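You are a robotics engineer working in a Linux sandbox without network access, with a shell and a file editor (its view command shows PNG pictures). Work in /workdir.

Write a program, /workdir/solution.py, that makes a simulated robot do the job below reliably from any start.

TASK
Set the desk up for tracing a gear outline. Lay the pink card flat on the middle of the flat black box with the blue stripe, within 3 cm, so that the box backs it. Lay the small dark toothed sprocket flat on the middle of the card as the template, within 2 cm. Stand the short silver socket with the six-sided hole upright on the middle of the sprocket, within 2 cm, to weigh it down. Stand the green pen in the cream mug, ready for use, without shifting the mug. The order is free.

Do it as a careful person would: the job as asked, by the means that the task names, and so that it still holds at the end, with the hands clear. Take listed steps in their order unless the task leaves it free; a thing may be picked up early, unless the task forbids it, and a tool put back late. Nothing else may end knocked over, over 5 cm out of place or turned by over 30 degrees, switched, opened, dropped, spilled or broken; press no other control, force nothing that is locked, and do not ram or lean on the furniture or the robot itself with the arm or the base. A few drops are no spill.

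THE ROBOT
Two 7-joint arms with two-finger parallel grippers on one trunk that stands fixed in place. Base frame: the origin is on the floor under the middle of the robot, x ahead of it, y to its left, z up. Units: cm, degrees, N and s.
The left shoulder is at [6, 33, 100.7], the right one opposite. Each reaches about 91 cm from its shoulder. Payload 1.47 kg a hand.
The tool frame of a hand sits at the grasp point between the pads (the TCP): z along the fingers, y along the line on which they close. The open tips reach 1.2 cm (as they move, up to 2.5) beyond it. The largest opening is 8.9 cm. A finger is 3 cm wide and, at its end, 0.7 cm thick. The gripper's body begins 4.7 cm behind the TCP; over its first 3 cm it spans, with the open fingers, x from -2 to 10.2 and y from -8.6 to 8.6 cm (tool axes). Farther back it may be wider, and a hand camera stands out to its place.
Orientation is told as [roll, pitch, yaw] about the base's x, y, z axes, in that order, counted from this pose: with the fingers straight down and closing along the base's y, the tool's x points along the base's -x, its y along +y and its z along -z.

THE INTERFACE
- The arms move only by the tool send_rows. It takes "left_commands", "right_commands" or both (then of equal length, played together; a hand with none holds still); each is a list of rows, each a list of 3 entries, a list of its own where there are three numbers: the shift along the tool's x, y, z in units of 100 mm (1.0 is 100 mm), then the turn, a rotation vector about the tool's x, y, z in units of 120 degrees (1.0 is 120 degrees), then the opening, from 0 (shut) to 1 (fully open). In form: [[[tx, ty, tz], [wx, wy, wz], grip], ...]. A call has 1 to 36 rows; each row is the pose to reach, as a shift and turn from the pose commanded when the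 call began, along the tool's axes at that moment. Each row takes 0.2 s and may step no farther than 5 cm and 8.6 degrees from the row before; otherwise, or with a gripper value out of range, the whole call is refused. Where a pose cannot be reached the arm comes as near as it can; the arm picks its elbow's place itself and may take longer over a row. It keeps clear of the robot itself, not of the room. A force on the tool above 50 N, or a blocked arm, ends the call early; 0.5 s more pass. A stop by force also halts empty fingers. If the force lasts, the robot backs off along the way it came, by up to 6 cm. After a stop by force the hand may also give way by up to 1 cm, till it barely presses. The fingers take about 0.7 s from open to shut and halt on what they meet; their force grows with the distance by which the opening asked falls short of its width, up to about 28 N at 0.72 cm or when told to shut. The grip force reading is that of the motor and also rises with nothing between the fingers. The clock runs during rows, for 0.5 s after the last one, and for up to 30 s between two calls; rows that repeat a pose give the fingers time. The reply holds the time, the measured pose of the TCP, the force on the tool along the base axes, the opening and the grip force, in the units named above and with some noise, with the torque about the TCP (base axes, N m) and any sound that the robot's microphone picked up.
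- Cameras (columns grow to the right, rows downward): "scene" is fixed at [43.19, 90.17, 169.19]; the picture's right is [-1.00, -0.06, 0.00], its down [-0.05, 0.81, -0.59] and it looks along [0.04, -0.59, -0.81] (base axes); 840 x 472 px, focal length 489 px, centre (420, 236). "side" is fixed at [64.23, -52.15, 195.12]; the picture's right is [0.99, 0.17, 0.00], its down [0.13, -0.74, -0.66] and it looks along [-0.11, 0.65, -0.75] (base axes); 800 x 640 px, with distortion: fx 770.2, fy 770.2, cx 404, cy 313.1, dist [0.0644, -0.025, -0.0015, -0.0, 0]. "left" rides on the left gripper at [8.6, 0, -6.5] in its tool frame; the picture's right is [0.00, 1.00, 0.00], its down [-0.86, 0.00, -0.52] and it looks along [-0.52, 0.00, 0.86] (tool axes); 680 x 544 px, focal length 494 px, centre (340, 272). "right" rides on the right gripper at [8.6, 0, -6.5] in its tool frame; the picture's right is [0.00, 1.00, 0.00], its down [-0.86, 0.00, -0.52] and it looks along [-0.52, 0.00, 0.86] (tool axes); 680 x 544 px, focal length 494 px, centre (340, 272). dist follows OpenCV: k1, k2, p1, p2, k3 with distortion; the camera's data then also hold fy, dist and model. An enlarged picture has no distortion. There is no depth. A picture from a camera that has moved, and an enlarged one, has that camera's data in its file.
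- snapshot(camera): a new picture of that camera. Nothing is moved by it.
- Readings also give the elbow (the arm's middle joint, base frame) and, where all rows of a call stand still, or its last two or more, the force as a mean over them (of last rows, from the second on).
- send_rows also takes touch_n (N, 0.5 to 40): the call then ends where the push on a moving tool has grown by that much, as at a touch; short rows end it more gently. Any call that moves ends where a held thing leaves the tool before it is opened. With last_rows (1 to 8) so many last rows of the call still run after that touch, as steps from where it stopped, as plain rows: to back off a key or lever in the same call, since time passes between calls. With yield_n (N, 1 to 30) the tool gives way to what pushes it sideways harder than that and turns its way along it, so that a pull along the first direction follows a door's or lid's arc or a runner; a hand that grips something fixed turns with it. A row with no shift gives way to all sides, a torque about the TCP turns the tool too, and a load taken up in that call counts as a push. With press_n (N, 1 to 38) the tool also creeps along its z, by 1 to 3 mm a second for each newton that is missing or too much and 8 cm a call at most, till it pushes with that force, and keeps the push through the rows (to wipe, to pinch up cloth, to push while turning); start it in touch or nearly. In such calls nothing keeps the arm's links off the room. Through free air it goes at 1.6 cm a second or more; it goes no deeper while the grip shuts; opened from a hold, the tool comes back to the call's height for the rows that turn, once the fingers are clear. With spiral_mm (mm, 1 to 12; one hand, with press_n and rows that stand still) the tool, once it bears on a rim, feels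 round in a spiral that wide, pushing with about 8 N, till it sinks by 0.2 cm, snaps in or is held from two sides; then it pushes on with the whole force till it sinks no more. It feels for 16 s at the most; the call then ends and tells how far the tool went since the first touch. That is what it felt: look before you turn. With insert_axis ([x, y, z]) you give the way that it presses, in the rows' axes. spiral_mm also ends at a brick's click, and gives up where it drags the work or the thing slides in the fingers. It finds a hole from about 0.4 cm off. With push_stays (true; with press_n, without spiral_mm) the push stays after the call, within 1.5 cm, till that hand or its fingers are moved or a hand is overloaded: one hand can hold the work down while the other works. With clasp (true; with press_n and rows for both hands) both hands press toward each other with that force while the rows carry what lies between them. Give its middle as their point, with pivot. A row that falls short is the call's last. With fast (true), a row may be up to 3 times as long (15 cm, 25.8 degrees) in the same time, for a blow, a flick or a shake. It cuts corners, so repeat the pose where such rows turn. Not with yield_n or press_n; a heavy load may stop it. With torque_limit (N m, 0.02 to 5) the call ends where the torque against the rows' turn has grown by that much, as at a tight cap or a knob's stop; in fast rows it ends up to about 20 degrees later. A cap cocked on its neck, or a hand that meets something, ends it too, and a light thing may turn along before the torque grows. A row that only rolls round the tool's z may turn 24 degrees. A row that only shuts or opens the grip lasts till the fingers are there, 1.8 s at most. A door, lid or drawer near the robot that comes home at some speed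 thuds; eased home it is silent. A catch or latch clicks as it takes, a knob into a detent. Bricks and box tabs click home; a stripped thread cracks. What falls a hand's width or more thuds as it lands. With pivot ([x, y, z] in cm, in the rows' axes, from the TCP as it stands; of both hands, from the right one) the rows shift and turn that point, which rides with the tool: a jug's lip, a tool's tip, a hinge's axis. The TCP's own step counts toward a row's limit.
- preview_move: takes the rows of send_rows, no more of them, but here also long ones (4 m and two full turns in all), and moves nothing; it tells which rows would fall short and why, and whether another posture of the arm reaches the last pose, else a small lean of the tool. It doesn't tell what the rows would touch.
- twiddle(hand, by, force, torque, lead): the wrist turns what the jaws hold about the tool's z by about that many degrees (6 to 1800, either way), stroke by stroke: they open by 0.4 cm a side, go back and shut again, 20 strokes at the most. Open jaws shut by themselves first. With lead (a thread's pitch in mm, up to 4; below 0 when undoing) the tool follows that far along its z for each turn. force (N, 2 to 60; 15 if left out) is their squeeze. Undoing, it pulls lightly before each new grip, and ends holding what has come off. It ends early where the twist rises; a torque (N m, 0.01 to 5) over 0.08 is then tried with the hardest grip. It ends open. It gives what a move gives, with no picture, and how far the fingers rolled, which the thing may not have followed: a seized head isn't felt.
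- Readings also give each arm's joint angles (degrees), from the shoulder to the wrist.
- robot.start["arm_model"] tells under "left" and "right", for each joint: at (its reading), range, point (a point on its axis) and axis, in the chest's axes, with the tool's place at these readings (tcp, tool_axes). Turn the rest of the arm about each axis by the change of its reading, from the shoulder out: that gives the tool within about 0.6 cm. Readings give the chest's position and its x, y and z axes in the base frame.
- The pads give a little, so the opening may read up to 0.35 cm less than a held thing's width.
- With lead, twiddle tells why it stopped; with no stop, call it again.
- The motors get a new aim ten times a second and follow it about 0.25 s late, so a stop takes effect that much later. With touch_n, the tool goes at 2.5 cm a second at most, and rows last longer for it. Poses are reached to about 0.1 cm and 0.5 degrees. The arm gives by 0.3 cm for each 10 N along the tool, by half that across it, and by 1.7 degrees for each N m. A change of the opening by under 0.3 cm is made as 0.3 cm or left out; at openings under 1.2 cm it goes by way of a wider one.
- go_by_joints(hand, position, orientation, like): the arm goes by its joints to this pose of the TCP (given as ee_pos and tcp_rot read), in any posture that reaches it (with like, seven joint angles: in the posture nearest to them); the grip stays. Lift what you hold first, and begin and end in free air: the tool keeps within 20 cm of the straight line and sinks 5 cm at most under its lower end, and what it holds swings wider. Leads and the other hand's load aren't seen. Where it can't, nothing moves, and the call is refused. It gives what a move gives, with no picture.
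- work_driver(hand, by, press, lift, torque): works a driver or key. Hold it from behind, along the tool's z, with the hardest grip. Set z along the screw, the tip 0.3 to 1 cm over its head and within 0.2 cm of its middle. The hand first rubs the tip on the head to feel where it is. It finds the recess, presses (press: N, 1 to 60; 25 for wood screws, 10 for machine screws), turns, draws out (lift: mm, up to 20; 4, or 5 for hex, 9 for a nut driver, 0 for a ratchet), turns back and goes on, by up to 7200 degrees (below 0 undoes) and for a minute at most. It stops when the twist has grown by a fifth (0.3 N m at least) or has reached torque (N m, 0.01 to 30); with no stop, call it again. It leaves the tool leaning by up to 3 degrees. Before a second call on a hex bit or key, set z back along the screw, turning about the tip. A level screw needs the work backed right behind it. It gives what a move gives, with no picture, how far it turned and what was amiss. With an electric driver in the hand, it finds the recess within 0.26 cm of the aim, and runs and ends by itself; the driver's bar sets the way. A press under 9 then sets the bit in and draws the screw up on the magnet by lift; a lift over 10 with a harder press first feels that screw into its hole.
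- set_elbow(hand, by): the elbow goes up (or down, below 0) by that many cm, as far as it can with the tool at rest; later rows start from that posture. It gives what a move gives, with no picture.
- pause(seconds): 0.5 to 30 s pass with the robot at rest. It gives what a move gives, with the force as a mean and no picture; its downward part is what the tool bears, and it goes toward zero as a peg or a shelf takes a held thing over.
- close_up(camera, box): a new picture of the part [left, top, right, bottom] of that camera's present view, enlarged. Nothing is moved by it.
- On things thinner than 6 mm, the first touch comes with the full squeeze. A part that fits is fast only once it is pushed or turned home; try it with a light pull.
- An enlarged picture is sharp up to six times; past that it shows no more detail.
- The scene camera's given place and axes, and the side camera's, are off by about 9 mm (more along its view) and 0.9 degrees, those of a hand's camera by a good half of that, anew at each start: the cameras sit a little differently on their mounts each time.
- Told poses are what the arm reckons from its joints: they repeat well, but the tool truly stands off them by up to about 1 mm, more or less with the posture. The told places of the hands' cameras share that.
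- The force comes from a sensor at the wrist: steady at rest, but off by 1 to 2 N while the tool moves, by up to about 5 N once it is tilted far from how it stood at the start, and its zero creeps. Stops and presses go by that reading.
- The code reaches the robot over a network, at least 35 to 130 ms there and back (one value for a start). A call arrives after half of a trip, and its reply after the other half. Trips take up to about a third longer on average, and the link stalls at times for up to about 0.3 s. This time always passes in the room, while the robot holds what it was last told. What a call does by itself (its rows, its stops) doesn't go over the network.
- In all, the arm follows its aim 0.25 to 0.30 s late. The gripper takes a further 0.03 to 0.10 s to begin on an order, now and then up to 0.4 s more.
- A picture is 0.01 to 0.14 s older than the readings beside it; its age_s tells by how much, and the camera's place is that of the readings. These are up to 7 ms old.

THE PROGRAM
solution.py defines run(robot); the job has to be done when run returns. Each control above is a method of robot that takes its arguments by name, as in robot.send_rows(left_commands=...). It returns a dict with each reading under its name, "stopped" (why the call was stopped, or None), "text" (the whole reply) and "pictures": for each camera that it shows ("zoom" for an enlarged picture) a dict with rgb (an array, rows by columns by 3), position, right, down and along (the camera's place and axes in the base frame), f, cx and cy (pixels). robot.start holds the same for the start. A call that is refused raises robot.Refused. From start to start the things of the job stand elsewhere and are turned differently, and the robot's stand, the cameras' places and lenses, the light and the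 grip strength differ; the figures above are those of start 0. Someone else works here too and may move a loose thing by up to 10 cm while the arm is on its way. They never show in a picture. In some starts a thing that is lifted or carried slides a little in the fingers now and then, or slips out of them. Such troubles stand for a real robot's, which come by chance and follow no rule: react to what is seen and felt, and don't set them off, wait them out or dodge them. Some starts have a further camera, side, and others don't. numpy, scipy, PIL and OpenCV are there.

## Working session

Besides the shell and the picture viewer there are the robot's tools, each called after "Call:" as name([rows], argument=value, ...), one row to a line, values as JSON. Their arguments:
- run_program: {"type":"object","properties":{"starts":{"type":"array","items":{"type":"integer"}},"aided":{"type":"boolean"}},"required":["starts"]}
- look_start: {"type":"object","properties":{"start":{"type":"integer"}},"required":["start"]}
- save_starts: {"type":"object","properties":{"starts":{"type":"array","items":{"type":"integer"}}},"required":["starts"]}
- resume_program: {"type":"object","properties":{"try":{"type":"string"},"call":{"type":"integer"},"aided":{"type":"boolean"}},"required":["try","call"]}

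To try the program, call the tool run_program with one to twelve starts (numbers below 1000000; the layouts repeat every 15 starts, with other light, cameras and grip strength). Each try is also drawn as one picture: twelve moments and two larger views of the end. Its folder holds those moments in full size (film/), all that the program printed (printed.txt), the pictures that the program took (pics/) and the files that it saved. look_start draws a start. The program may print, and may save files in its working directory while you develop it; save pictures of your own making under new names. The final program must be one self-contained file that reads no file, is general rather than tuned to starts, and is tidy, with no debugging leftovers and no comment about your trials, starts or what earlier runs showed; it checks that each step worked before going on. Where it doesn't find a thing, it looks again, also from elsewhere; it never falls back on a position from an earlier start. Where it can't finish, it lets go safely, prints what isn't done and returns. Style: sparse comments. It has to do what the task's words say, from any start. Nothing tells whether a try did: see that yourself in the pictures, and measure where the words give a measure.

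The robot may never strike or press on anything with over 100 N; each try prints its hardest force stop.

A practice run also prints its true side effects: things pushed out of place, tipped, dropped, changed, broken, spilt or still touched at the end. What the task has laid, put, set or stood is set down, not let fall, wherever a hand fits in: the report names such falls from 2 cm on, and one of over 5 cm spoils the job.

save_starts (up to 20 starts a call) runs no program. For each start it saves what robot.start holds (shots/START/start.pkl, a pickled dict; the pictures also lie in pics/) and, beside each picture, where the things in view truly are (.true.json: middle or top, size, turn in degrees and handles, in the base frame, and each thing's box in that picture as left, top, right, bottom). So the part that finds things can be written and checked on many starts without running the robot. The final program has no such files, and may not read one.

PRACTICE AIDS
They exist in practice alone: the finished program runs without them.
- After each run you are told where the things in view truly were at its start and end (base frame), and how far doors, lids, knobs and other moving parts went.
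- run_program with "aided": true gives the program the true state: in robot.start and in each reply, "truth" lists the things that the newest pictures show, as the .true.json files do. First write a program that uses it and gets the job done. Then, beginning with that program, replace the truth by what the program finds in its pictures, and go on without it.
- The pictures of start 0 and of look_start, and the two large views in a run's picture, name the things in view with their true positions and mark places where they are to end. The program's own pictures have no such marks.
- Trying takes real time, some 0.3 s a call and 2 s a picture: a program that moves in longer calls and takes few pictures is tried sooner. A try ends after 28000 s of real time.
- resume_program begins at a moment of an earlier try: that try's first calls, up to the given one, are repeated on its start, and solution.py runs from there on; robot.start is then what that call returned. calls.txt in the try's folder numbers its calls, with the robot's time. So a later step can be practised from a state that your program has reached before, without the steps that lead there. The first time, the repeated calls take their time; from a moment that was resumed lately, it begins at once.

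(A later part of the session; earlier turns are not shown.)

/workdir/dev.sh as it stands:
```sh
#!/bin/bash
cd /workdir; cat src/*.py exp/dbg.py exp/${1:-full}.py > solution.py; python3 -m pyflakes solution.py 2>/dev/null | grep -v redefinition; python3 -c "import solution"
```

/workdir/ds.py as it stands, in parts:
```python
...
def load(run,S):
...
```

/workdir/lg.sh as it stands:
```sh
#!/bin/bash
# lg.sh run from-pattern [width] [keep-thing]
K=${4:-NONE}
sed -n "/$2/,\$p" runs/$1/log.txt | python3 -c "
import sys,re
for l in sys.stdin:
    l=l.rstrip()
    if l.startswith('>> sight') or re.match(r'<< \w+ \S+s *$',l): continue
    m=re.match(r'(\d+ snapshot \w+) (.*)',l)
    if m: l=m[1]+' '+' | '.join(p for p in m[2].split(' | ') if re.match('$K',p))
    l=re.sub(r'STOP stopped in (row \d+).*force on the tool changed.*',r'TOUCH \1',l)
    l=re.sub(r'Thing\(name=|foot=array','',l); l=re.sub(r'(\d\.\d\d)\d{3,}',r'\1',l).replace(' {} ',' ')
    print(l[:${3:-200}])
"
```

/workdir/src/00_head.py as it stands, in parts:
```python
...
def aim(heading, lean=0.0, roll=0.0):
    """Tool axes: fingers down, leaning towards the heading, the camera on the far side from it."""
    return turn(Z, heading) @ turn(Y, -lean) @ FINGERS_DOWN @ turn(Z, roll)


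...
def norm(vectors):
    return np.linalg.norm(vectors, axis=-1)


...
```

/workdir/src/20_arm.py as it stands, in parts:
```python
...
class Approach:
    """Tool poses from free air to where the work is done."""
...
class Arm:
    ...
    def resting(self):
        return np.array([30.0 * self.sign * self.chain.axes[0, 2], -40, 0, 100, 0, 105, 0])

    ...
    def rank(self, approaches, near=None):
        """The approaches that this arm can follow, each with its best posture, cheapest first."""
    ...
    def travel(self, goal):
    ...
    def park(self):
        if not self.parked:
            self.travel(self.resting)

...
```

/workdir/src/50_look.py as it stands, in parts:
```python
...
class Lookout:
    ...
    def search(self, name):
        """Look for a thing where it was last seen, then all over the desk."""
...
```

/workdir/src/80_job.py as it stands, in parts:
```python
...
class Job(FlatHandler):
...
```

```bash
cd /workdir && ./lg.sh 022_start14 '>> lay card' 230 card | head -120
```

```text
>> lay card box
>> bring_to_edge 'card', ([28.47,  7.  , 81.85]), yaw=94.0, score=0.91) 'box', ([71.93, -2.17, 81.85]), yaw=265.20, score=0.96)
>> plan_pinch 'card', ([26.2 ,  7.  , 81.85]), yaw=94.0, score=0.91) 'box', ([71.93, -2.17, 81.85]), yaw=265.20, score=0.96)
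<< plan_pinch 1.4s ('left', 'cost 13.2 z[ 0.77  0.64 -0.  ] q[88, 48, 14, 107, -47, 116, 79]')
>> slide 'card', ([28.47,  7.  , 81.85]), yaw=94.0, score=0.91)
46 t85.3 go_by left 0 [30.05, 7.05, 94.47] [0.0, 0.1, -176.0] F [0.2, -0.1, 0.0] op 3.05 0.1 q [43, -21, 4, 142, 2, 59, 50]
47 t86.3 send_ left 1 [30.07, 7.01, 94.6] [0.0, 0.2, -176.0] F [0.3, -0.1, 0.2] op 3.65 0.1 q [43, -21, 4, 142, 2, 60, 50]
48 snapshot left card [28.5, 7.0, 82.1] y-86.0 t0
<< sight 0.1s 'card', ([28.42,  7.07, 81.85]), yaw=94.0, score=0.91)
49 t87.8 send_ left 4 [30.02, 7.05, 85.37] [0.0, 0.2, -176.0] F [0.2, -0.1, 0.1] op 3.65 0.1 q [42, -12, 5, 150, 1, 42, 50]
50 t89.5 send_ left 7 {'touch_n': 2.5} [30.02, 7.08, 84.59] [-0.1, 0.1, -176.0] F [0.3, -0.1, 0.7] op 3.65 0.0 q [42, -11, 5, 151, 1, 40, 50] TOUCH row 6
51 t91.9 send_ left 9 {'press_n': 7.0} [28.04, 6.87, 84.59] [0.1, 0.4, -176.0] F [2.7, -0.2, 6.2] op 3.6 0.6 q [43, -13, 7, 153, 2, 40, 52]
52 t92.9 send_ left 2 [27.83, 7.03, 85.21] [-0.1, 0.1, -176.0] F [0.4, -0.1, 0.1] op 3.6 0.1 q [43, -14, 7, 153, 2, 42, 52]
53 t94.3 send_ left 4 [27.98, 6.93, 94.65] [0.2, 0.3, -176.0] F [0.2, -0.2, 0.1] op 3.6 0.1 q [43, -24, 7, 144, 3, 60, 51]
54 snapshot left card [26.6, 6.9, 82.1] y-86.0 t0
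<< sight 0.1s 'card', ([26.54,  6.89, 81.85]), yaw=94.0, score=0.88)
>> advance card
>> lay card box
>> plan_pinch 'card', ([26.54,  6.89, 81.85]), yaw=94.0, score=0.88) 'box', ([71.93, -2.17, 81.85]), yaw=265.20, score=0.96)
<< plan_pinch 1.4s ('right', 'cost 13.4 z[ 0.94 -0.34 -0.  ] q[95, 53, 15, 97, -65, 115, 69]')
55 t97.0 send_ right 1 [27.37, -45.35, 128.49] [0.2, 15.2, 149.9] F [-0.1, -0.5, 0.1] op 3.6 0.1 q [-30, -40, 0, 100, 0, 105, 0]
56 t99.3 go_by left 0 [39.33, 26.5, 112.63] [3.1, 7.0, -163.2] F [0.0, 0.0, 0.3] op 3.6 0.1 q [6, -32, 4, 122, 2, 82, 26]
57 t100.8 go_by left 0 [27.27, 45.3, 128.49] [0.3, 15.0, -149.9] F [0.6, -1.0, 1.1] op 3.6 0.1 q [-30, -40, 0, 100, 0, 105, 0]
58 t107.2 go_by right 0 [32.11, -31.43, 114.63] [53.4, -21.1, 174.5] F [-0.5, -0.7, 1.4] op 3.6 0.0 q [21, -13, 12, 112, -34, 125, 19]
59 t108.5 go_by right 0 [31.15, -20.3, 113.91] [86.8, -18.3, -169.5] F [-0.6, -0.4, 1.8] op 3.6 0.0 q [35, 0, 31, 118, -52, 135, 28]  like [48, 0, 18, 118, -51, 135, 28] [ 31.2 -20.3 113.9]
60 go_by_joints REFUSED it found no way there; nothing moved [ 78.  37.  17. 114. -62. 145.  21.]
61 t110.3 go_by right 0 [29.64, -11.34, 108.01] [103.1, -31.6, -162.3] F [-1.0, -0.3, 1.6] op 3.6 0.0 q [56, 19, 24, 116, -57, 140, 24]
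62 go_by_joints REFUSED it found no way there; nothing moved [ 78.  37.  17. 114. -62. 145.  21.]
63 t111.3 go_by right 0 [27.1, -6.97, 104.82] [114.2, -35.9, -160.8] F [-1.1, 0.1, 1.5] op 3.6 0.0 q [67, 28, 20, 115, -60, 143, 23]
64 go_by_joints REFUSED it found no way there; nothing moved [ 78.  37.  17. 114. -62. 145.  21.]
65 t114.5 send_ right 8 [23.58, -3.24, 101.47] [127.0, -38.1, -160.5] F [-1.1, 0.6, 1.0] op 3.6 0.1 q [116, 38, -25, 116, -55, 127, 9]
66 go_by_joints REFUSED it found no way there; nothing moved [110.  33. -22. 116. -60. 129.  16.]
67 t116.9 send_ right 8 [25.76, -2.88, 104.35] [120.8, -30.7, -153.7] F [-1.3, 0.6, 1.3] op 3.6 0.1 q [118, 35, -31, 116, -58, 125, 14]
68 t118.0 go_by right 0 [24.36, 0.29, 100.96] [115.7, -25.5, -141.1] F [-1.3, 0.6, 1.0] op 3.6 0.2 q [110, 36, -18, 113, -60, 125, 26]
69 t119.0 go_by right 0 [22.5, 2.97, 97.54] [109.3, -19.8, -130.2] F [-0.9, 0.2, 1.1] op 3.6 0.1 q [105, 38, -8, 110, -61, 124, 37]
70 t120.2 go_by right 0 [17.46, 7.66, 92.0] [94.5, -3.5, -114.4] F [-1.0, -0.1, 0.5] op 3.6 0.0 q [94, 41, 14, 103, -63, 122, 59]
71 t121.3 go_by right 0 [15.99, 9.86, 82.04] [90.2, 0.2, -109.9] F [-1.1, 0.1, 0.2] op 3.6 0.1 q [96, 53, 14, 97, -64, 115, 69]
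72 t124.2 send_ right 12 {'touch_n': 4.0} [21.64, 7.71, 82.06] [90.1, 0.2, -109.9] F [-1.1, 0.3, 0.2] op 3.6 0.2 q [90, 49, 12, 106, -67, 109, 70]
73 t125.4 send_ right 1 [21.68, 7.71, 82.1] [90.3, 0.2, -109.9] F [-0.5, 0.5, 2.9] op 0.25 24.5 q [90, 49, 12, 106, -67, 109, 70]
74 t126.4 send_ right 2 [21.68, 7.71, 82.1] [90.3, 0.2, -109.9] F [-0.5, 0.5, 3.2] op 0.25 24.4 q [90, 49, 12, 106, -68, 109, 70]
75 t128.6 send_ right 8 [25.67, 7.75, 89.99] [90.1, 0.1, -109.9] F [-0.8, -0.2, 0.5] op 0.25 24.3 q [87, 36, 11, 112, -71, 108, 62]
76 go_by_joints REFUSED it found no way there; nothing moved [ 75.  19.   4. 114. -85.  98.  43.]
77 t129.8 send_ right 8 [25.78, 7.75, 90.1] [90.1, 0.1, -109.9] F [-0.9, 0.0, 0.7] op 0.25 24.7 q [87, 36, 11, 112, -71, 108, 62]
!! lay the right arm fell short
!! advance the right arm fell short
>> recover
>> put_down
78 go_by_joints REFUSED it found no way there; nothing moved [ 81.  21.   8. 116. -78. 105.  49.]
79 t132.0 send_ right 8 [26.56, 7.94, 91.55] [90.1, 0.2, -109.9] F [-0.8, 0.3, 0.4] op 0.25 24.2 q [112, 35, -20, 114, -63, 95, 56]
!! put_down the right arm fell short
!! recover the right arm fell short
>> recover
80 t132.8 send_ right 5 [26.55, 7.95, 91.54] [90.1, 0.2, -109.9] F [-0.8, 0.5, 0.5] op 0.25 24.3 q [112, 35, -20, 114, -63, 95, 56]
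>> put_down
81 go_by_joints REFUSED it found no way there; nothing moved [110.  21. -25. 116. -72.  96.  45.]
82 t134.2 send_ right 8 [26.55, 7.95, 91.54] [90.1, 0.2, -109.9] F [-0.8, 0.3, 0.5] op 0.25 24.0 q [112, 35, -20, 114, -63, 95, 56]
!! put_down the right arm fell short
!! recover the right arm fell short
>> recover
83 t135.0 send_ right 5 [26.55, 7.95, 91.54] [90.1, 0.2, -109.9] F [-0.9, 0.4, 0.5] op 0.25 24.4 q [112, 35, -20, 114, -63, 95, 56]
>> put_down
84 go_by_joints REFUSED it found no way there; nothing moved [107.  17. -18. 120. -54.  81.  42.]
85 t136.4 send_ right 8 [26.55, 7.95, 91.54] [90.1, 0.2, -109.9] F [-0.9, 0.5, 0.5] op 0.25 23.8 q [112, 35, -20, 114, -63, 95, 56]
!! put_down the right arm fell short
!! recover the right arm fell short
>> let_go
86 t141.4 send_ right 25 {'touch_n': 2.5} [26.48, 7.94, 83.77] [90.0, 0.2, -109.9] F [-1.0, -0.2, 1.5] op 0.25 24.4 q [110, 46, -17, 110, -60, 92, 62] TOUCH row 22
87 t153.2 send_ right 6 [26.45, 7.95, 84.73] [89.2, 0.9, -109.9] F [-8.7, -8.6, 28.3] op 2.2 0.0 q [110, 44, -17, 111, -60, 92, 62]
88 t155.0 send_ right 6 [19.02, 10.68, 83.76] [89.9, 0.3, -110.0] F [-0.4, 0.3, 0.2] op 2.73 0.1 q [102, 50, 2, 99, -62, 107, 64]
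!! let_go the right arm fell short
>> advance card
>> search card
89 t156.6 go_by right 0 [19.05, 10.63, 87.81] [89.9, 0.2, -109.9] F [-1.0, 0.2, 0.4] op 2.73 0.0 q [102, 44, 2, 102, -62, 109, 61]
90 go_by_joints REFUSED it found no way there; nothing moved [ 94.  36.  -4. 107. -57. 106.  56.]
91 t157.6 send_ right 8 [20.62, 9.83, 88.31] [89.5, -0.4, -112.3] F [-0.9, 0.4, 0.4] op 2.73 0.0 q [100, 42, 1, 103, -62, 108, 60]
!! search the right arm fell short
!! advance the right arm fell short
>> recover
92 t159.2 send_ right 5 [14.1, 12.52, 88.36] [89.5, -0.4, -112.2] F [-0.5, -0.2, 0.4] op 2.73 0.0 q [98, 50, 13, 90, -63, 120, 60]
>> advance card
>> search card
!! search no clear way for the right arm
!! advance no clear way for the right arm
>> recover
93 t161.5 send_ right 5 [11.25, 13.63, 88.39] [89.5, -0.4, -112.3] F [-0.7, 0.3, 0.4] op 2.73 0.0 q [97, 54, 19, 84, -66, 126, 60]
>> advance card
>> search card
94 go_by_joints REFUSED it found no way there; nothing moved [ 93.  47.  21.  94. -56. 116.  75.]
95 t166.0 send_ right 8 [10.71, 9.54, 85.46] [79.0, 7.3, -116.7] F [-0.8, -0.1, 0.3] op 2.73 0.0 q [92, 47, 23, 94, -56, 117, 76]
96 t167.4 go_by right 0 [23.91, 9.66, 95.83] [95.7, 28.2, -97.8] F [-1.0, 0.5, 0.3] op 2.73 0.0 q [84, 29, 18, 118, -80, 113, 87]
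97 t168.7 go_by right 0 [31.8, 5.25, 103.7] [114.4, 34.5, -72.5] F [-1.0, 1.1, -0.4] op 2.73 0.1 q [77, 11, 12, 142, -104, 108, 98]
98 t170.2 go_by right 0 [31.92, 2.17, 104.1] [61.0, 61.8, -142.8] F [-0.6, -0.2, 0.3] op 2.73 0.0 q [73, 7, 13, 121, -66, 100, 107]
99 t171.7 go_by right 0 [23.08, 8.94, 107.85] [-0.3, 31.1, 150.0] F [-0.2, -1.0, 0.0] op 2.73 0.1 q [70, 2, 14, 100, -29, 92, 116]  like [76, 2, 7, 100, -28, 92, 116] [ 23.1   8.9 107.8]
100 t172.9 send_ right 1 [23.05, 8.91, 107.84] [-0.2, 31.0, 150.0] F [0.3, -0.6, 0.0] op 8.88 0.1 q [70, 2, 14, 100, -29, 92, 116]
101 snapshot right card [28.3, 8.4, 82.1] y-85.0 t0
<< sight 0.1s 'card', ([28.31,  8.29, 81.85]), yaw=94.5, score=0.92)
<< search 2.5s 'card', ([28.31,  8.29, 81.85]), yaw=94.5, score=0.92)
>> advance card
>> lay card box
>> bring_to_edge 'card', ([28.31,  8.29, 81.85]), yaw=94.5, score=0.92) 'box', ([71.93, -2.17, 81.85]), yaw=265.20, score=0.96)
>> plan_pinch 'card', ([26.2 ,  8.29, 81.85]), yaw=94.5, score=0.92) 'box', ([71.93, -2.17, 81.85]), yaw=265.20, score=0.96)
<< plan_pinch 1.4s ('right', 'cost 10.8 z[ 0.98 -0.17 -0.  ] q[85, 52, 28, 106, -76, 118, 73]')
>> slide 'card', ([28.31,  8.29, 81.85]), yaw=94.5, score=0.92)
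102 t177.9 go_by right 0 [29.94, 8.28, 94.53] [0.1, 0.1, -175.6] F [-0.2, 0.2, -0.3] op 8.88 0.0 q [55, 3, 5, 118, 0, 60, 56]  like [59, 3, 1, 117, 0, 60, 55] [29.9  8.3 94.5]
103 t179.1 send_ right 1 [29.92, 8.28, 94.53] [0.0, 0.1, -175.6] F [-0.3, 0.4, 0.1] op 3.65 0.0 q [55, 3, 5, 118, 0, 60, 56]
104 snapshot right card [28.3, 8.4, 82.1] y-85.0 t0
<< sight 0.1s 'card', ([28.25,  8.33, 81.85]), yaw=94.5, score=0.93)
105 t180.6 send_ right 4 [29.83, 8.34, 85.4] [0.1, 0.1, -175.5] F [-0.1, -0.1, 0.2] op 3.65 0.0 q [55, 10, 5, 125, -2, 45, 57]
106 t182.2 send_ right 7 {'touch_n': 2.5} [29.86, 8.35, 84.72] [0.0, 0.1, -175.6] F [-0.5, -0.2, 0.5] op 3.65 0.0 q [55, 11, 5, 125, -2, 44, 57] TOUCH row 6
107 t184.6 send_ right 9 {'press_n': 7.0} [28.03, 8.39, 84.7] [-0.1, 0.3, -175.6] F [2.6, -0.3, 6.1] op 3.65 0.2 q [56, 9, 6, 127, -2, 43, 59]
108 t185.6 send_ right 2 [27.79, 8.28, 85.23] [0.0, 0.1, -175.6] F [0.0, 0.1, -0.3] op 3.65 0.1 q [56, 9, 6, 127, -2, 44, 59]
109 t187.0 send_ right 4 [27.96, 8.34, 94.76] [0.0, 0.1, -175.6] F [-0.2, 0.1, -0.4] op 3.65 0.0 q [55, 1, 7, 119, 0, 60, 58]
110 snapshot right card [26.5, 8.3, 82.1] y-85.0 t0
<< sight 0.1s 'card', ([26.36,  8.19, 81.85]), yaw=95.0, score=0.95)
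>> advance card
>> lay card box
>> plan_pinch 'card', ([26.36,  8.19, 81.85]), yaw=95.0, score=0.95) 'box', ([71.93, -2.17, 81.85]), yaw=265.20, score=0.96)
<< plan_pinch 1.3s ('right', 'cost 11.1 z[ 0.98 -0.17 -0.  ] q[85, 52, 28, 106, -76, 118, 73]')
111 t189.7 go_by right 0 [22.99, 4.86, 89.93] [21.6, -0.6, -158.8] F [-0.3, -0.4, 0.8] op 3.65 0.0 q [61, 8, 12, 118, -15, 73, 59]
112 go_by_joints REFUSED it found no way there; nothing moved [ 67.  14.  17. 117. -30.  85.  60.]
```

View /workdir/runs/022_start14/film.png

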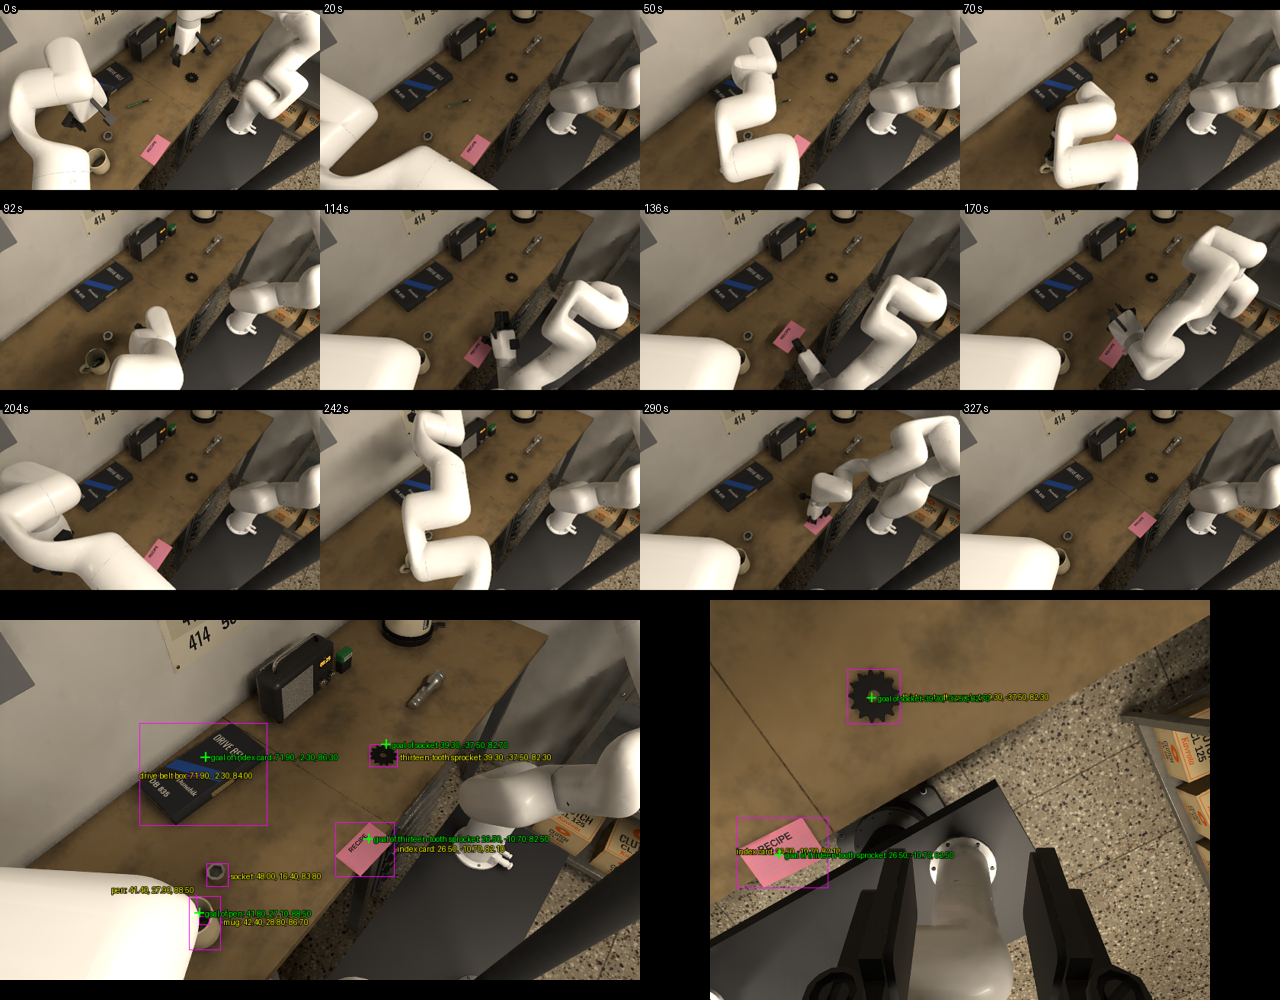

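```bash
cd /workdir && ls runs/022_start7/pics | head -60 | tr '\n' ' '; cat pc.py; python3 pc.py 022_start7 52 58; sed -n 48,60p runs/022_start7/calls.txt | cut -c1-200
```

```text
000_left.json 000_left.png 000_right.json 000_right.png 000_scene.json 000_scene.png 000_side.json 000_side.png 005_right.json 005_right.png 007_right.json 007_right.png 009_right.json 009_right.png 012_right.json 012_right.png 015_left.json 015_left.png 018_left.json 018_left.png 020_left.json 020_left.png 022_left.json 022_left.png 037_right.json 037_right.png 039_right.json 039_right.png 051_right.json 051_right.png 062_right.json 062_right.png 066_right.json 066_right.png 073_right.json 073_right.png 075_right.json 075_right.png 079_right.json 079_right.png 081_right.json 081_right.png 083_right.json 083_right.png 085_right.json 085_right.png 088_right.json 088_right.png 091_right.json 091_right.png 093_right.json 093_right.png 096_right.json 096_right.png 098_right.json 098_right.png 104_right.json 104_right.png 112_left.json 112_left.png """pc.py run n1 n2 ... : picture files for the logged call numbers"""
import sys,glob,re
def files(run):
    d='/workdir/runs/'+run
    snaps=[int(l.split()[0]) for l in open(d+'/log.txt') if re.match(r'\d+ snapshot',l)]
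    fs=[f for f in sorted(glob.glob(d+'/pics/*.png')) if '/000_' not in f]
    return dict(zip(snaps,fs))
if __name__=='__main__':
    F=files(sys.argv[1]); print(' '.join(F[int(n)] for n in sys.argv[2:]))
/workdir/runs/022_start7/pics/066_right.png /workdir/runs/022_start7/pics/073_right.png
48 90.9 s send_rows
49 90.9 s snapshot
50 110.6 s go_by_joints
51 112.4 s send_rows
52 112.5 s snapshot
53 114.1 s send_rows
54 116.1 s send_rows
55 121.7 s send_rows
56 122.7 s send_rows
57 124.1 s send_rows
58 124.2 s snapshot
59 125.4 s pause
60 125.5 s snapshot
```

View /workdir/runs/022_start7/film.png

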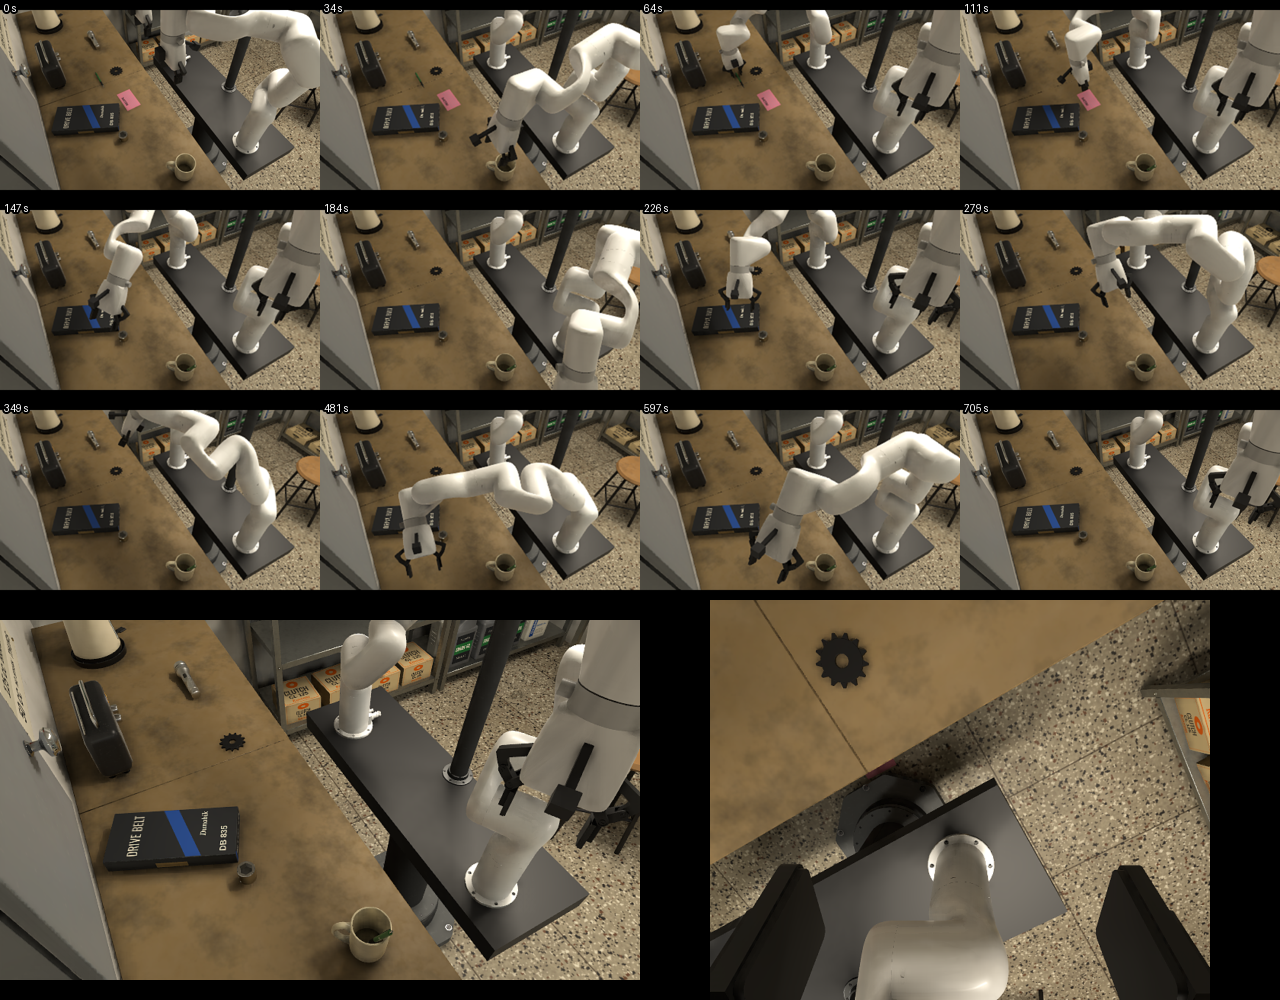

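```bash
cd /workdir && ./lg.sh 021_start7 '>> lay card' 170 card 2>/dev/null| grep -v plan_pinch | head -34; grep -h "no longer\|has moved" runs/*/printed.txt | sort | uniq -c; grep -l "no longer\|has moved" runs/*/printed.txt
```

```text
>> lay card box
>> slide_to_edge 'card', ([ 47.58, -12.81,  81.95]), yaw=94.0, score=0.95) 'box', ([70.09, -9.6 , 81.95]), yaw=336.45, score=0.97)
>> slide 'card', ([ 47.58, -12.81,  81.95]), yaw=94.0, score=0.95)
50 t107.1 go_by right 0 [49.16, -12.77, 94.68] [0.0, 0.0, 179.8] F [0.3, 0.0, -0.1] op 3.01 0.0 q [22, 2, 3, 118, 0, 60, 25]
51 t108.9 send_ right 1 [49.15, -12.76, 94.67] [0.0, -0.1, 179.8] F [0.1, -0.1, 0.0] op 3.6 0.1 q [22, 3, 3, 117, 0, 60, 25]
52 snapshot right card [47.6, -12.8, 82.1] y-86.0 t0
<< sight 0.1s 'card', ([ 47.64, -12.87,  81.95]), yaw=93.5, score=0.94)
53 t110.5 send_ right 4 [49.24, -12.89, 85.5] [0.0, -0.1, 179.8] F [0.2, -0.1, 0.2] op 3.6 0.1 q [22, 10, 3, 124, -1, 46, 26]
54 t112.2 send_ right 7 {'touch_n': 2.5} [49.24, -12.87, 84.67] [0.0, -0.1, 179.8] F [0.5, -0.2, 0.3] op 3.6 0.0 q [22, 11, 3, 125, -1, 44, 26] TOUCH row 6
55 t117.8 send_ right 25 {'press_n': 7.0} [34.36, -12.73, 84.63] [-0.2, 0.4, -179.8] F [1.5, -0.9, 8.3] op 3.6 0.5 q [27, -12, 9, 152, 3, 40, 33]
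56 t118.8 send_ right 2 [34.06, -12.88, 85.23] [-0.2, 0.1, -179.8] F [0.1, -0.2, -0.1] op 3.6 0.0 q [27, -14, 9, 152, 3, 41, 33]
57 t120.3 send_ right 4 [34.37, -12.75, 94.63] [-0.1, 0.4, -179.9] F [0.5, -0.4, -0.1] op 3.6 0.0 q [27, -23, 8, 143, 4, 60, 32]
58 snapshot right card [33.4, -12.5, 82.1] y-85.0 t0
<< sight 0.1s 'card', ([ 33.4 , -12.42,  81.95]), yaw=94.5, score=0.94)
59 pause {'seconds': 0.6}
60 snapshot right card [33.4, -12.5, 82.1] y-85.0 t0
<< sight 0.1s 'card', ([ 33.45, -12.42,  81.95]), yaw=94.5, score=0.94)
>> advance card
>> lay card box
>> slide_to_edge 'card', ([ 33.45, -12.42,  81.95]), yaw=94.5, score=0.94) 'box', ([70.09, -9.6 , 81.95]), yaw=336.45, score=0.97)
>> slide 'card', ([ 33.45, -12.42,  81.95]), yaw=94.5, score=0.94)
61 t126.0 go_by right 0 [35.12, -12.44, 94.65] [-0.2, 0.2, -179.8] F [0.2, -0.2, -0.1] op 3.6 0.1 q [26, -21, 8, 141, 4, 59, 32]
62 snapshot right card [33.4, -12.5, 82.1] y-85.0 t0
<< sight 0.1s 'card', ([ 33.41, -12.52,  81.95]), yaw=94.0, score=0.92)
63 t127.6 send_ right 4 [35.02, -12.48, 85.44] [0.0, -0.1, -179.8] F [0.0, -0.2, 0.2] op 3.6 0.0 q [26, -12, 9, 150, 3, 42, 33]
64 t129.4 send_ right 7 {'touch_n': 2.5} [35.0, -12.53, 84.68] [-0.1, 0.0, -179.8] F [0.5, -0.4, 0.0] op 3.6 0.0 q [26, -11, 10, 150, 3, 40, 33] TOUCH row 6
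65 t132.0 send_ right 10 {'press_n': 7.0} [32.85, -12.31, 84.65] [0.1, 0.4, 179.8] F [2.3, -1.0, 6.4] op 3.65 0.7 q [27, -14, 11, 153, 4, 40, 35]
66 t133.0 send_ right 2 [32.57, -12.38, 85.17] [0.3, 0.1, 179.8] F [-0.1, -0.3, -0.1] op 3.6 0.2 q [27, -15, 11, 153, 4, 42, 35]
67 t134.4 send_ right 4 [32.83, -12.4, 94.74] [0.1, 0.3, 179.7] F [0.2, -0.1, 0.0] op 3.6 0.0 q [27, -25, 10, 144, 4, 60, 34]
68 snapshot right card [31.3, -12.3, 82.1] y-86.0 t0
<< sight 0.1s 'card', ([ 31.35, -12.33,  81.95]), yaw=94.0, score=0.93)
>> advance card
>> lay card box
69 t137.6 go_by right 0 [39.63, -30.01, 112.8] [-2.0, 7.5, 165.7] F [0.4, -0.3, -0.3] op 3.6 0.1 q [-1, -33, 5, 122, 2, 83, 17]
      1 Setback: the card is no longer where it was
      1 Setback: the pen has moved
      3 Setback: the pen is no longer where it was
      1 Setback: the socket has moved
      1 Setback: the socket is no longer where it was
      2 Setback: the sprocket has moved
      1 Setback: the sprocket is no longer where it was
      1 setback the sprocket is no longer where it was
runs/013_start4/printed.txt
runs/014_start2/printed.txt
runs/014_start3/printed.txt
runs/014_start4/printed.txt
runs/020_start13/printed.txt
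runs/021_start5/printed.txt
runs/021_start8/printed.txt
runs/022_start14/printed.txt
runs/022_start6/printed.txt
```

```bash
cd /workdir && sed -n 74,78p runs/022_start14/calls.txt; cat > solution.py <<'EOF'
import numpy as np
from scipy.spatial.transform import Rotation
def run(robot):
    s=robot.start
    print(s['right_ee_pos'],s['right_tcp_rot'],s['right_joint angles'],s['left_joint angles'],s['right_elbow'],s['left_elbow'])
    R=Rotation.from_euler('xyz',s['right_tcp_rot'],degrees=True).as_matrix()@np.diag([-1.,1,-1])
    for d in ([0,0,1],[1,0,0],[1,0,1],[0,-1,0],[0,-1,1],[0,1,0],[-1,0,0],[1,-1,1]):
        d=np.array(d,float); d/=np.linalg.norm(d)
        rows=[[(R.T@d*k*1.0/10).tolist(),[0,0,0],0] for k in range(1,13)]
        r=robot.preview_move(right_commands=rows)
        print(d.round(1),r['text'][:900], [k for k in r if k not in s])
EOF
```

```text
74 132.8 s send_rows
75 134.2 s send_rows
76 135.0 s send_rows
77 136.4 s send_rows
78 141.4 s send_rows
```

Call:
resume_program(try="022_start14", call=75, aided=true)

```text
start 14: the program ran to its end; ended at 132 s after 8 calls; force stops 0; side effects: job card is still touched; picture: runs/023_start14/film.png
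truly, at the start (base frame, cm): index card middle [28.5, 7.0, 82.1], turned -86.0 degrees; drive belt box middle [71.9, -2.3, 84.0], turned 175.0 degrees; thirteen-tooth sprocket middle [39.3, -37.5, 82.3], turned 140.0 degrees; socket middle [48.0, 16.4, 83.8], turned -149.0 degrees; pen middle [50.5, -6.3, 82.5], turned -122.0 degrees; mug middle [42.4, 28.8, 86.7], turned 72.0 degrees
truly, at the end (base frame, cm): index card middle [31.5, 7.1, 91.5], turned -86.0 degrees; drive belt box middle [71.9, -2.3, 84.0], turned 175.0 degrees; thirteen-tooth sprocket middle [39.3, -37.5, 82.3], turned 140.0 degrees; socket middle [48.0, 16.4, 83.8], turned -149.0 degrees; pen middle [41.4, 27.9, 88.5], turned -70.0 degrees; mug middle [42.4, 28.8, 86.7], turned 72.0 degrees
truly, parts that move: radio volume knob turns from 0 (shut) to 270 (open) degrees: 0 at the start, 0 to 0 on the way, 0 at the end; radio tuning knob turns from 0 (shut) to 270 (open) degrees: 0 at the start, 0 to 0 on the way, 0 at the end; key cabinet door turns from 0 (shut) to 105 (open) degrees: 0 at the start, 0 to 0 on the way, 0 at the end
[26.55, 7.94, 91.51] [89.9, 0.2, -110.1] [112.0, 34.9, -19.5, 113.8, -62.5, 95.3, 56.0] [-30.1, -40.1, 0.2, 100.0, 0.1, 105.0, 0.0] [-0.21, -13.01, 121.9] [-6.81, 25.51, 126.48]
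[0. 0. 1.] right hand would fall short: row 1, 2, 3, 4, 5, 6, 7, 8, 9, 10, 11, 12 (row 1: the arm would meet the other arm; short by 1.0 cm and 0.0 degrees; no clear posture reaches the last pose from here; it does with the tool turned by [4.0, 10.0, 11.0] degrees about the base axes) ['right hand would fall short']
[1. 0. 0.] right hand would fall short: row 2, 3, 4, 5, 6, 7, 8, 9, 10, 11, 12 (row 2: the arm would meet the other arm; short by 0.4 cm and 0.0 degrees; another posture of the arm reaches the last pose) ['right hand would fall short']
[0.7 0.  0.7] right hand would fall short: row 1, 2, 3, 4, 5, 6, 7, 8, 9, 10, 11, 12 (row 1: the arm would meet the other arm; short by 1.0 cm and 0.0 degrees; no clear posture reaches the last pose from here; it does with the tool turned by [4.0, 10.0, 11.0] degrees about the base axes) ['right hand would fall short']
[ 0. -1.  0.] every row is in reach ['every row is in reach']
[ 0.  -0.7  0.7] every row is in reach ['every row is in reach']
[0. 1. 0.] right hand would fall short: row 1, 2, 3, 4, 5, 6, 7, 8, 9, 10, 11, 12 (row 1: the arm would meet the other arm; short by 1.0 cm and 0.0 degrees; no clear posture reaches the last pose from here; it does with the tool turned by [0.0, 0.0, 15.0] degrees about the base axes) ['right hand would fall short']
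[-1.  0.  0.] right hand would fall short: row 4, 6, 12 (row 4: the arm would meet the robot's body; short by 0.9 cm and 0.0 degrees; another posture of the arm reaches the last pose) ['right hand would fall short']
[ 0.6 -0.6  0.6] every row is in reach ['every row is in reach']
```

```bash
cd /workdir && cat > exp/ko.py <<'EOF'
@guarded
def run(robot):
    import pickle,re
    raw=robot.r
    job=Job(robot); room=job.room; room.level=90.; room.clutter=cKDTree([-100*Z]); room.front=25.
    out=[]
    for arm in job.arms[::-1]:
        o=arm.other; s=-arm.sign
        for j1 in (30,0,60):
            q=o.resting.copy(); q[0]*=j1/30
            arm.park(); o.travel(q)
            for roll in (90,-90):
                pose=np.array([38.,0,106]),aim(0,90,roll)
                ap=arm.rank([Approach([pose],3.6)])[0]; arm.travel(ap.joints)
                origin,frame=arm.commanded
                for h,x,z in itertools.product((-30,0,30),(0,7,14,21),(83,90,97,104,111)):
                    tool=aim(h,90,roll); ys=np.arange(2,26,0.75)
                    pts=[np.array([14,0,104.])]+[np.array([x,s*y,z]) for y in ys]
                    rows=[[(frame.T@(p+24.7*tool[:,2]-origin)/10).tolist(),(Rotation.from_matrix(frame.T@tool).as_rotvec(degrees=True)/120).tolist(),0.4] for p in pts]
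                    t=raw.preview_move(**{arm.side+'_commands':rows})['text']
                    m=re.search(r'\(row (\d+): ([^;]*)',t)
                    out.append((arm.side,j1,roll,h,x,z,ys[max(0,int(m[1])-2)] if m else 99,m[2] if m else '',arm.joints,t))
                pickle.dump(out,open('ko.pkl','wb'))
        arm.park(); o.park()
EOF
./dev.sh ko
```

```text
(no output)
```

Call:
run_program(starts=[14], aided=true)

```text
start 14: the program ran to its end; ended at 151 s after 779 calls; force stops 0; side effects: none; picture: runs/024_start14/film.png
truly, at the start (base frame, cm): index card middle [28.5, 7.0, 82.1], turned -86.0 degrees; drive belt box middle [71.9, -2.3, 84.0], turned 175.0 degrees; thirteen-tooth sprocket middle [39.3, -37.5, 82.3], turned 140.0 degrees; socket middle [48.0, 16.4, 83.8], turned -149.0 degrees; pen middle [50.5, -6.3, 82.5], turned -122.0 degrees; mug middle [42.4, 28.8, 86.7], turned 72.0 degrees
truly, at the end (base frame, cm): index card middle [28.5, 7.0, 82.1], turned -86.0 degrees; drive belt box middle [71.9, -2.3, 84.0], turned 175.0 degrees; thirteen-tooth sprocket middle [39.3, -37.5, 82.3], turned 140.0 degrees; socket middle [48.0, 16.4, 83.8], turned -149.0 degrees; pen middle [50.5, -6.3, 82.5], turned -122.0 degrees; mug middle [42.4, 28.8, 86.7], turned 72.0 degrees
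truly, parts that move: radio volume knob turns from 0 (shut) to 270 (open) degrees: 0 at the start, 0 to 0 on the way, 0 at the end; radio tuning knob turns from 0 (shut) to 270 (open) degrees: 0 at the start, 0 to 0 on the way, 0 at the end; key cabinet door turns from 0 (shut) to 105 (open) degrees: 0 at the start, 0 to 0 on the way, 0 at the end
```

```bash
cd /workdir && cat > t14.py <<'EOF'
import pickle,numpy as np,itertools
o=pickle.load(open('runs/024_start14/ko.pkl','rb'))
D={r[:6]:r[6:] for r in o}
for side in('right','left'):
  for h in(-30,0,30):
    print(side,'heading',h,'  columns: j1=0 | 30 | 60, each roll +90 / -90, x=0,7,14,21')
    for z in(111,104,97,90,83):
        print(z,' | '.join(' / '.join(' '.join('%4.1f%s'%(D[side,j,r,h,x,z][0],'o' if 'other' in D[side,j,r,h,x,z][1] else '-' if D[side,j,r,h,x,z][1]=='' else 'b' if 'body' in D[side,j,r,h,x,z][1] else '?') for x in(0,7,14,21)) for r in(90,-90)) for j in(0,30,60)))
print(set(r[7] for r in o))
EOF
python3 t14.py
```

```text
right heading -30   columns: j1=0 | 30 | 60, each roll +90 / -90, x=0,7,14,21
111  8.0b 18.5o 99.0- 99.0- /  8.0b 18.5o 99.0- 99.0- | 14.8b 14.8o 20.8o 99.0- /  8.0b 14.8o 20.8o 99.0- | 11.0o 13.2o 16.2o 99.0- /  8.0b 13.2o 16.2o 99.0-
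104 16.2o 15.5o 22.2o 99.0- / 16.2o 15.5o 22.2o 99.0- | 15.5o 14.8o 17.8o 99.0- / 15.5o 14.8o 17.0o 99.0- | 14.8b 14.0o 16.2o 24.5o / 14.8o 14.0o 16.2o 23.8o
97 16.2o 16.2o 20.8o 99.0- / 16.2o 16.2o 20.8o 99.0- | 14.8b 16.2b 18.5o 99.0- / 14.8b 15.5b 17.8o 99.0- | 18.5o 14.8b 17.0b 23.8o / 18.5o 14.8b 17.0b 23.8o
90 17.0o 16.2b 20.8o 99.0- / 17.0o 15.5b 20.8o 99.0- | 17.8o 17.8b 18.5o 99.0- / 17.8o 17.8b 18.5o 99.0- | 23.0o 18.5o 18.5o 24.5o / 23.0o 18.5b 18.5o 24.5o
83  2.8b 18.5o 99.0- 99.0- /  2.8b 19.2b 99.0- 99.0- |  2.8b 23.0o 21.5o 99.0- /  2.8b 23.0b 22.2o 99.0- |  2.8b 23.0o 99.0- 99.0- /  2.8b 23.0o 99.0- 99.0-
right heading 0   columns: j1=0 | 30 | 60, each roll +90 / -90, x=0,7,14,21
111 17.8o 19.2o 99.0- 99.0- / 17.8o 19.2o 99.0- 99.0- | 14.8o 15.5o 20.8o 99.0- / 14.8o 15.5o 20.0o 99.0- | 11.8o 14.0o 16.2o 99.0- / 11.8o 14.0o 15.5o 99.0-
104 15.5o 16.2o 21.5o 99.0- / 15.5o 16.2o 21.5o 99.0- | 15.5o 15.5o 17.0o 99.0- / 14.8o 15.5o 17.0o 99.0- | 11.8o 14.8o 16.2o 23.0o / 14.8o 14.8o 16.2o 23.0o
97 17.0o 17.0o 20.8o 99.0- / 17.0o 17.0o 20.8o 99.0- | 15.5o 16.2o 18.5o 99.0- / 15.5o 16.2o 18.5o 99.0- | 14.8o 14.8o 17.0o 24.5o / 17.8o 14.8o 17.0o 24.5o
90 17.0o 21.5o 21.5o 99.0- / 17.0o 21.5o 21.5o 99.0- | 23.8o 17.0o 18.5o 99.0- / 23.8o 17.0o 18.5o 99.0- | 23.0o 19.2o 20.8o 99.0- / 23.0o 19.2o 20.8o 99.0-
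83 21.5o 20.8o 99.0- 99.0- / 21.5o 20.8o 99.0- 99.0- | 23.8b 22.2o 25.2o 99.0- / 23.8b 22.2o 25.2o 99.0- | 23.8b 23.8o 99.0- 99.0- / 23.8b 23.8o 99.0- 99.0-
right heading 30   columns: j1=0 | 30 | 60, each roll +90 / -90, x=0,7,14,21
111 15.5o 20.0o 99.0- 99.0- / 15.5o 20.0o 99.0- 99.0- |  3.5o 15.5o 21.5o 99.0- /  9.5o 15.5o 20.8o 99.0- |  2.0o 12.5o 17.0o 99.0- /  5.8o 12.5o 16.2o 99.0-
104  3.5o 16.2o 21.5o 99.0- /  9.5o 16.2o 21.5o 99.0- |  2.0o 13.2o 17.8o 99.0- /  7.2o 13.2o 17.8o 99.0- |  2.0o  5.0o 17.0o 22.2o /  5.8o 11.0o 17.0o 22.2o
97  3.5o 16.2o 20.8o 99.0- /  9.5o 16.2o 20.8o 99.0- |  4.2o 14.8o 18.5o 99.0- /  8.0o 14.0o 18.5o 99.0- |  8.0o  8.0o 20.0o 25.2o / 11.8o 13.2o 20.0o 24.5o
90 11.0b 17.8o 99.0- 99.0- / 17.0b 17.8o 99.0- 99.0- | 11.0b 19.2o 20.8o 99.0- / 14.8o 18.5o 20.8o 99.0- | 11.0o 21.5o 23.0o 99.0- / 15.5o 21.5o 23.0o 99.0-
83  2.8b 22.2b 99.0- 99.0- /  2.8b 22.2b 99.0- 99.0- |  2.8b 21.5o 99.0- 99.0- /  2.8b 21.5o 99.0- 99.0- |  2.8b 23.0b 99.0- 99.0- /  2.8b 23.0b 99.0- 99.0-
left heading -30   columns: j1=0 | 30 | 60, each roll +90 / -90, x=0,7,14,21
111 15.5o 20.0o 99.0- 99.0- / 15.5o 20.0o 99.0- 99.0- |  9.5o 15.5o 21.5o 99.0- /  2.8o 15.5o 21.5o 99.0- |  5.8o 12.5o 17.0o 99.0- /  2.0o 12.5o 16.2o 99.0-
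104  9.5o 16.2o 21.5o 99.0- /  3.5o 16.2o 21.5o 99.0- |  7.2o 13.2o 17.8o 99.0- /  2.0o 13.2o 17.8o 99.0- |  5.8o 11.0o 17.0o 22.2o /  2.0o  5.0o 17.0o 22.2o
97  9.5o 15.5o 20.8o 99.0- /  3.5o 15.5o 20.8o 99.0- |  8.0o 14.0o 18.5o 99.0- /  4.2o 14.0b 18.5o 99.0- | 11.8o 13.2o 20.0o 24.5o /  8.0o  7.2o 20.0o 24.5o
90 17.0b 17.8o 99.0- 99.0- / 11.0o 17.8o 99.0- 99.0- | 14.8o 18.5o 20.8o 99.0- / 11.0b 18.5o 20.8o 99.0- | 14.8o 20.8o 23.0o 99.0- / 10.2o 20.8o 23.0o 99.0-
83 16.2b 22.2b 99.0- 99.0- / 10.2b 22.2b 99.0- 99.0- | 16.2b 21.5o 99.0- 99.0- / 10.2b 22.2b 99.0- 99.0- | 16.2b 23.0b 99.0- 99.0- / 10.2b 22.2b 99.0- 99.0-
left heading 0   columns: j1=0 | 30 | 60, each roll +90 / -90, x=0,7,14,21
111 17.8o 19.2o 99.0- 99.0- / 17.8o 19.2o 99.0- 99.0- | 14.8o 15.5o 20.8o 99.0- / 14.8o 15.5o 20.8o 99.0- | 12.5o 14.0o 16.2o 99.0- / 11.8o 14.0o 15.5o 99.0-
104 15.5o 16.2o 22.2o 99.0- / 15.5o 16.2o 22.2o 99.0- | 14.8o 15.5o 17.0o 99.0- / 14.8o 15.5o 17.0o 99.0- | 14.8o 14.8o 16.2o 23.0o / 11.8o 14.8o 16.2o 23.0o
97 16.2o 17.0o 20.8o 99.0- / 16.2o 17.0o 20.8o 99.0- | 15.5o 16.2o 18.5o 99.0- / 14.8o 17.8o 18.5o 99.0- | 17.8o 14.8o 17.0o 24.5o / 14.0o 14.8o 17.0o 24.5o
90 17.0o 21.5o 23.0o 99.0- / 17.0o 21.5o 23.0o 99.0- | 23.8o 17.0o 18.5o 99.0- / 17.8o 17.0o 18.5o 99.0- | 22.2o 19.2o 20.8o 99.0- / 22.2o 17.8o 21.5o 99.0-
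83 21.5o 20.8o 99.0- 99.0- / 21.5o 20.8o 99.0- 99.0- | 23.8b 22.2o 25.2o 99.0- / 23.8b 22.2o 25.2o 99.0- | 23.8b 23.8o 99.0- 99.0- / 23.8b 23.8o 99.0- 99.0-
left heading 30   columns: j1=0 | 30 | 60, each roll +90 / -90, x=0,7,14,21
111 17.0b 19.2o 99.0- 99.0- / 17.0b 19.2o 99.0- 99.0- |  8.0b 14.8o 20.8o 99.0- /  8.0b 14.8o 20.8o 99.0- |  8.0b 13.2o 16.2o 99.0- /  8.0b 13.2o 16.2o 99.0-
104 16.2o 15.5o 22.2o 99.0- / 16.2o 15.5o 22.2o 99.0- | 15.5o 14.8o 17.8o 99.0- / 15.5o 14.8o 17.0o 99.0- | 14.8o 14.0o 16.2o 23.8o / 14.8o 14.0o 16.2o 23.8o
97 16.2b 16.2o 20.8o 99.0- / 16.2o 16.2o 20.8o 99.0- | 14.8b 15.5b 17.8o 99.0- / 14.8b 15.5b 17.8o 99.0- | 18.5o 14.8b 17.0o 23.8o / 18.5o 14.8b 17.0o 23.8o
90 17.0o 15.5o 20.8o 99.0- / 17.0o 16.2b 20.8o 99.0- | 17.8o 17.8b 18.5o 99.0- / 17.8o 17.0o 18.5o 99.0- | 23.0o 18.5b 18.5o 24.5o / 23.0o 17.8o 18.5o 24.5o
83 21.5o 18.5b 99.0- 99.0- / 22.2o 18.5o 99.0- 99.0- | 25.2o 23.0b 22.2o 99.0- / 23.0o 23.0o 22.2o 99.0- | 24.5o 23.0b 99.0- 99.0- / 23.8o 23.0o 99.0- 99.0-
{'', 'the arm would meet the other arm', "the arm would meet the robot's body"}
```

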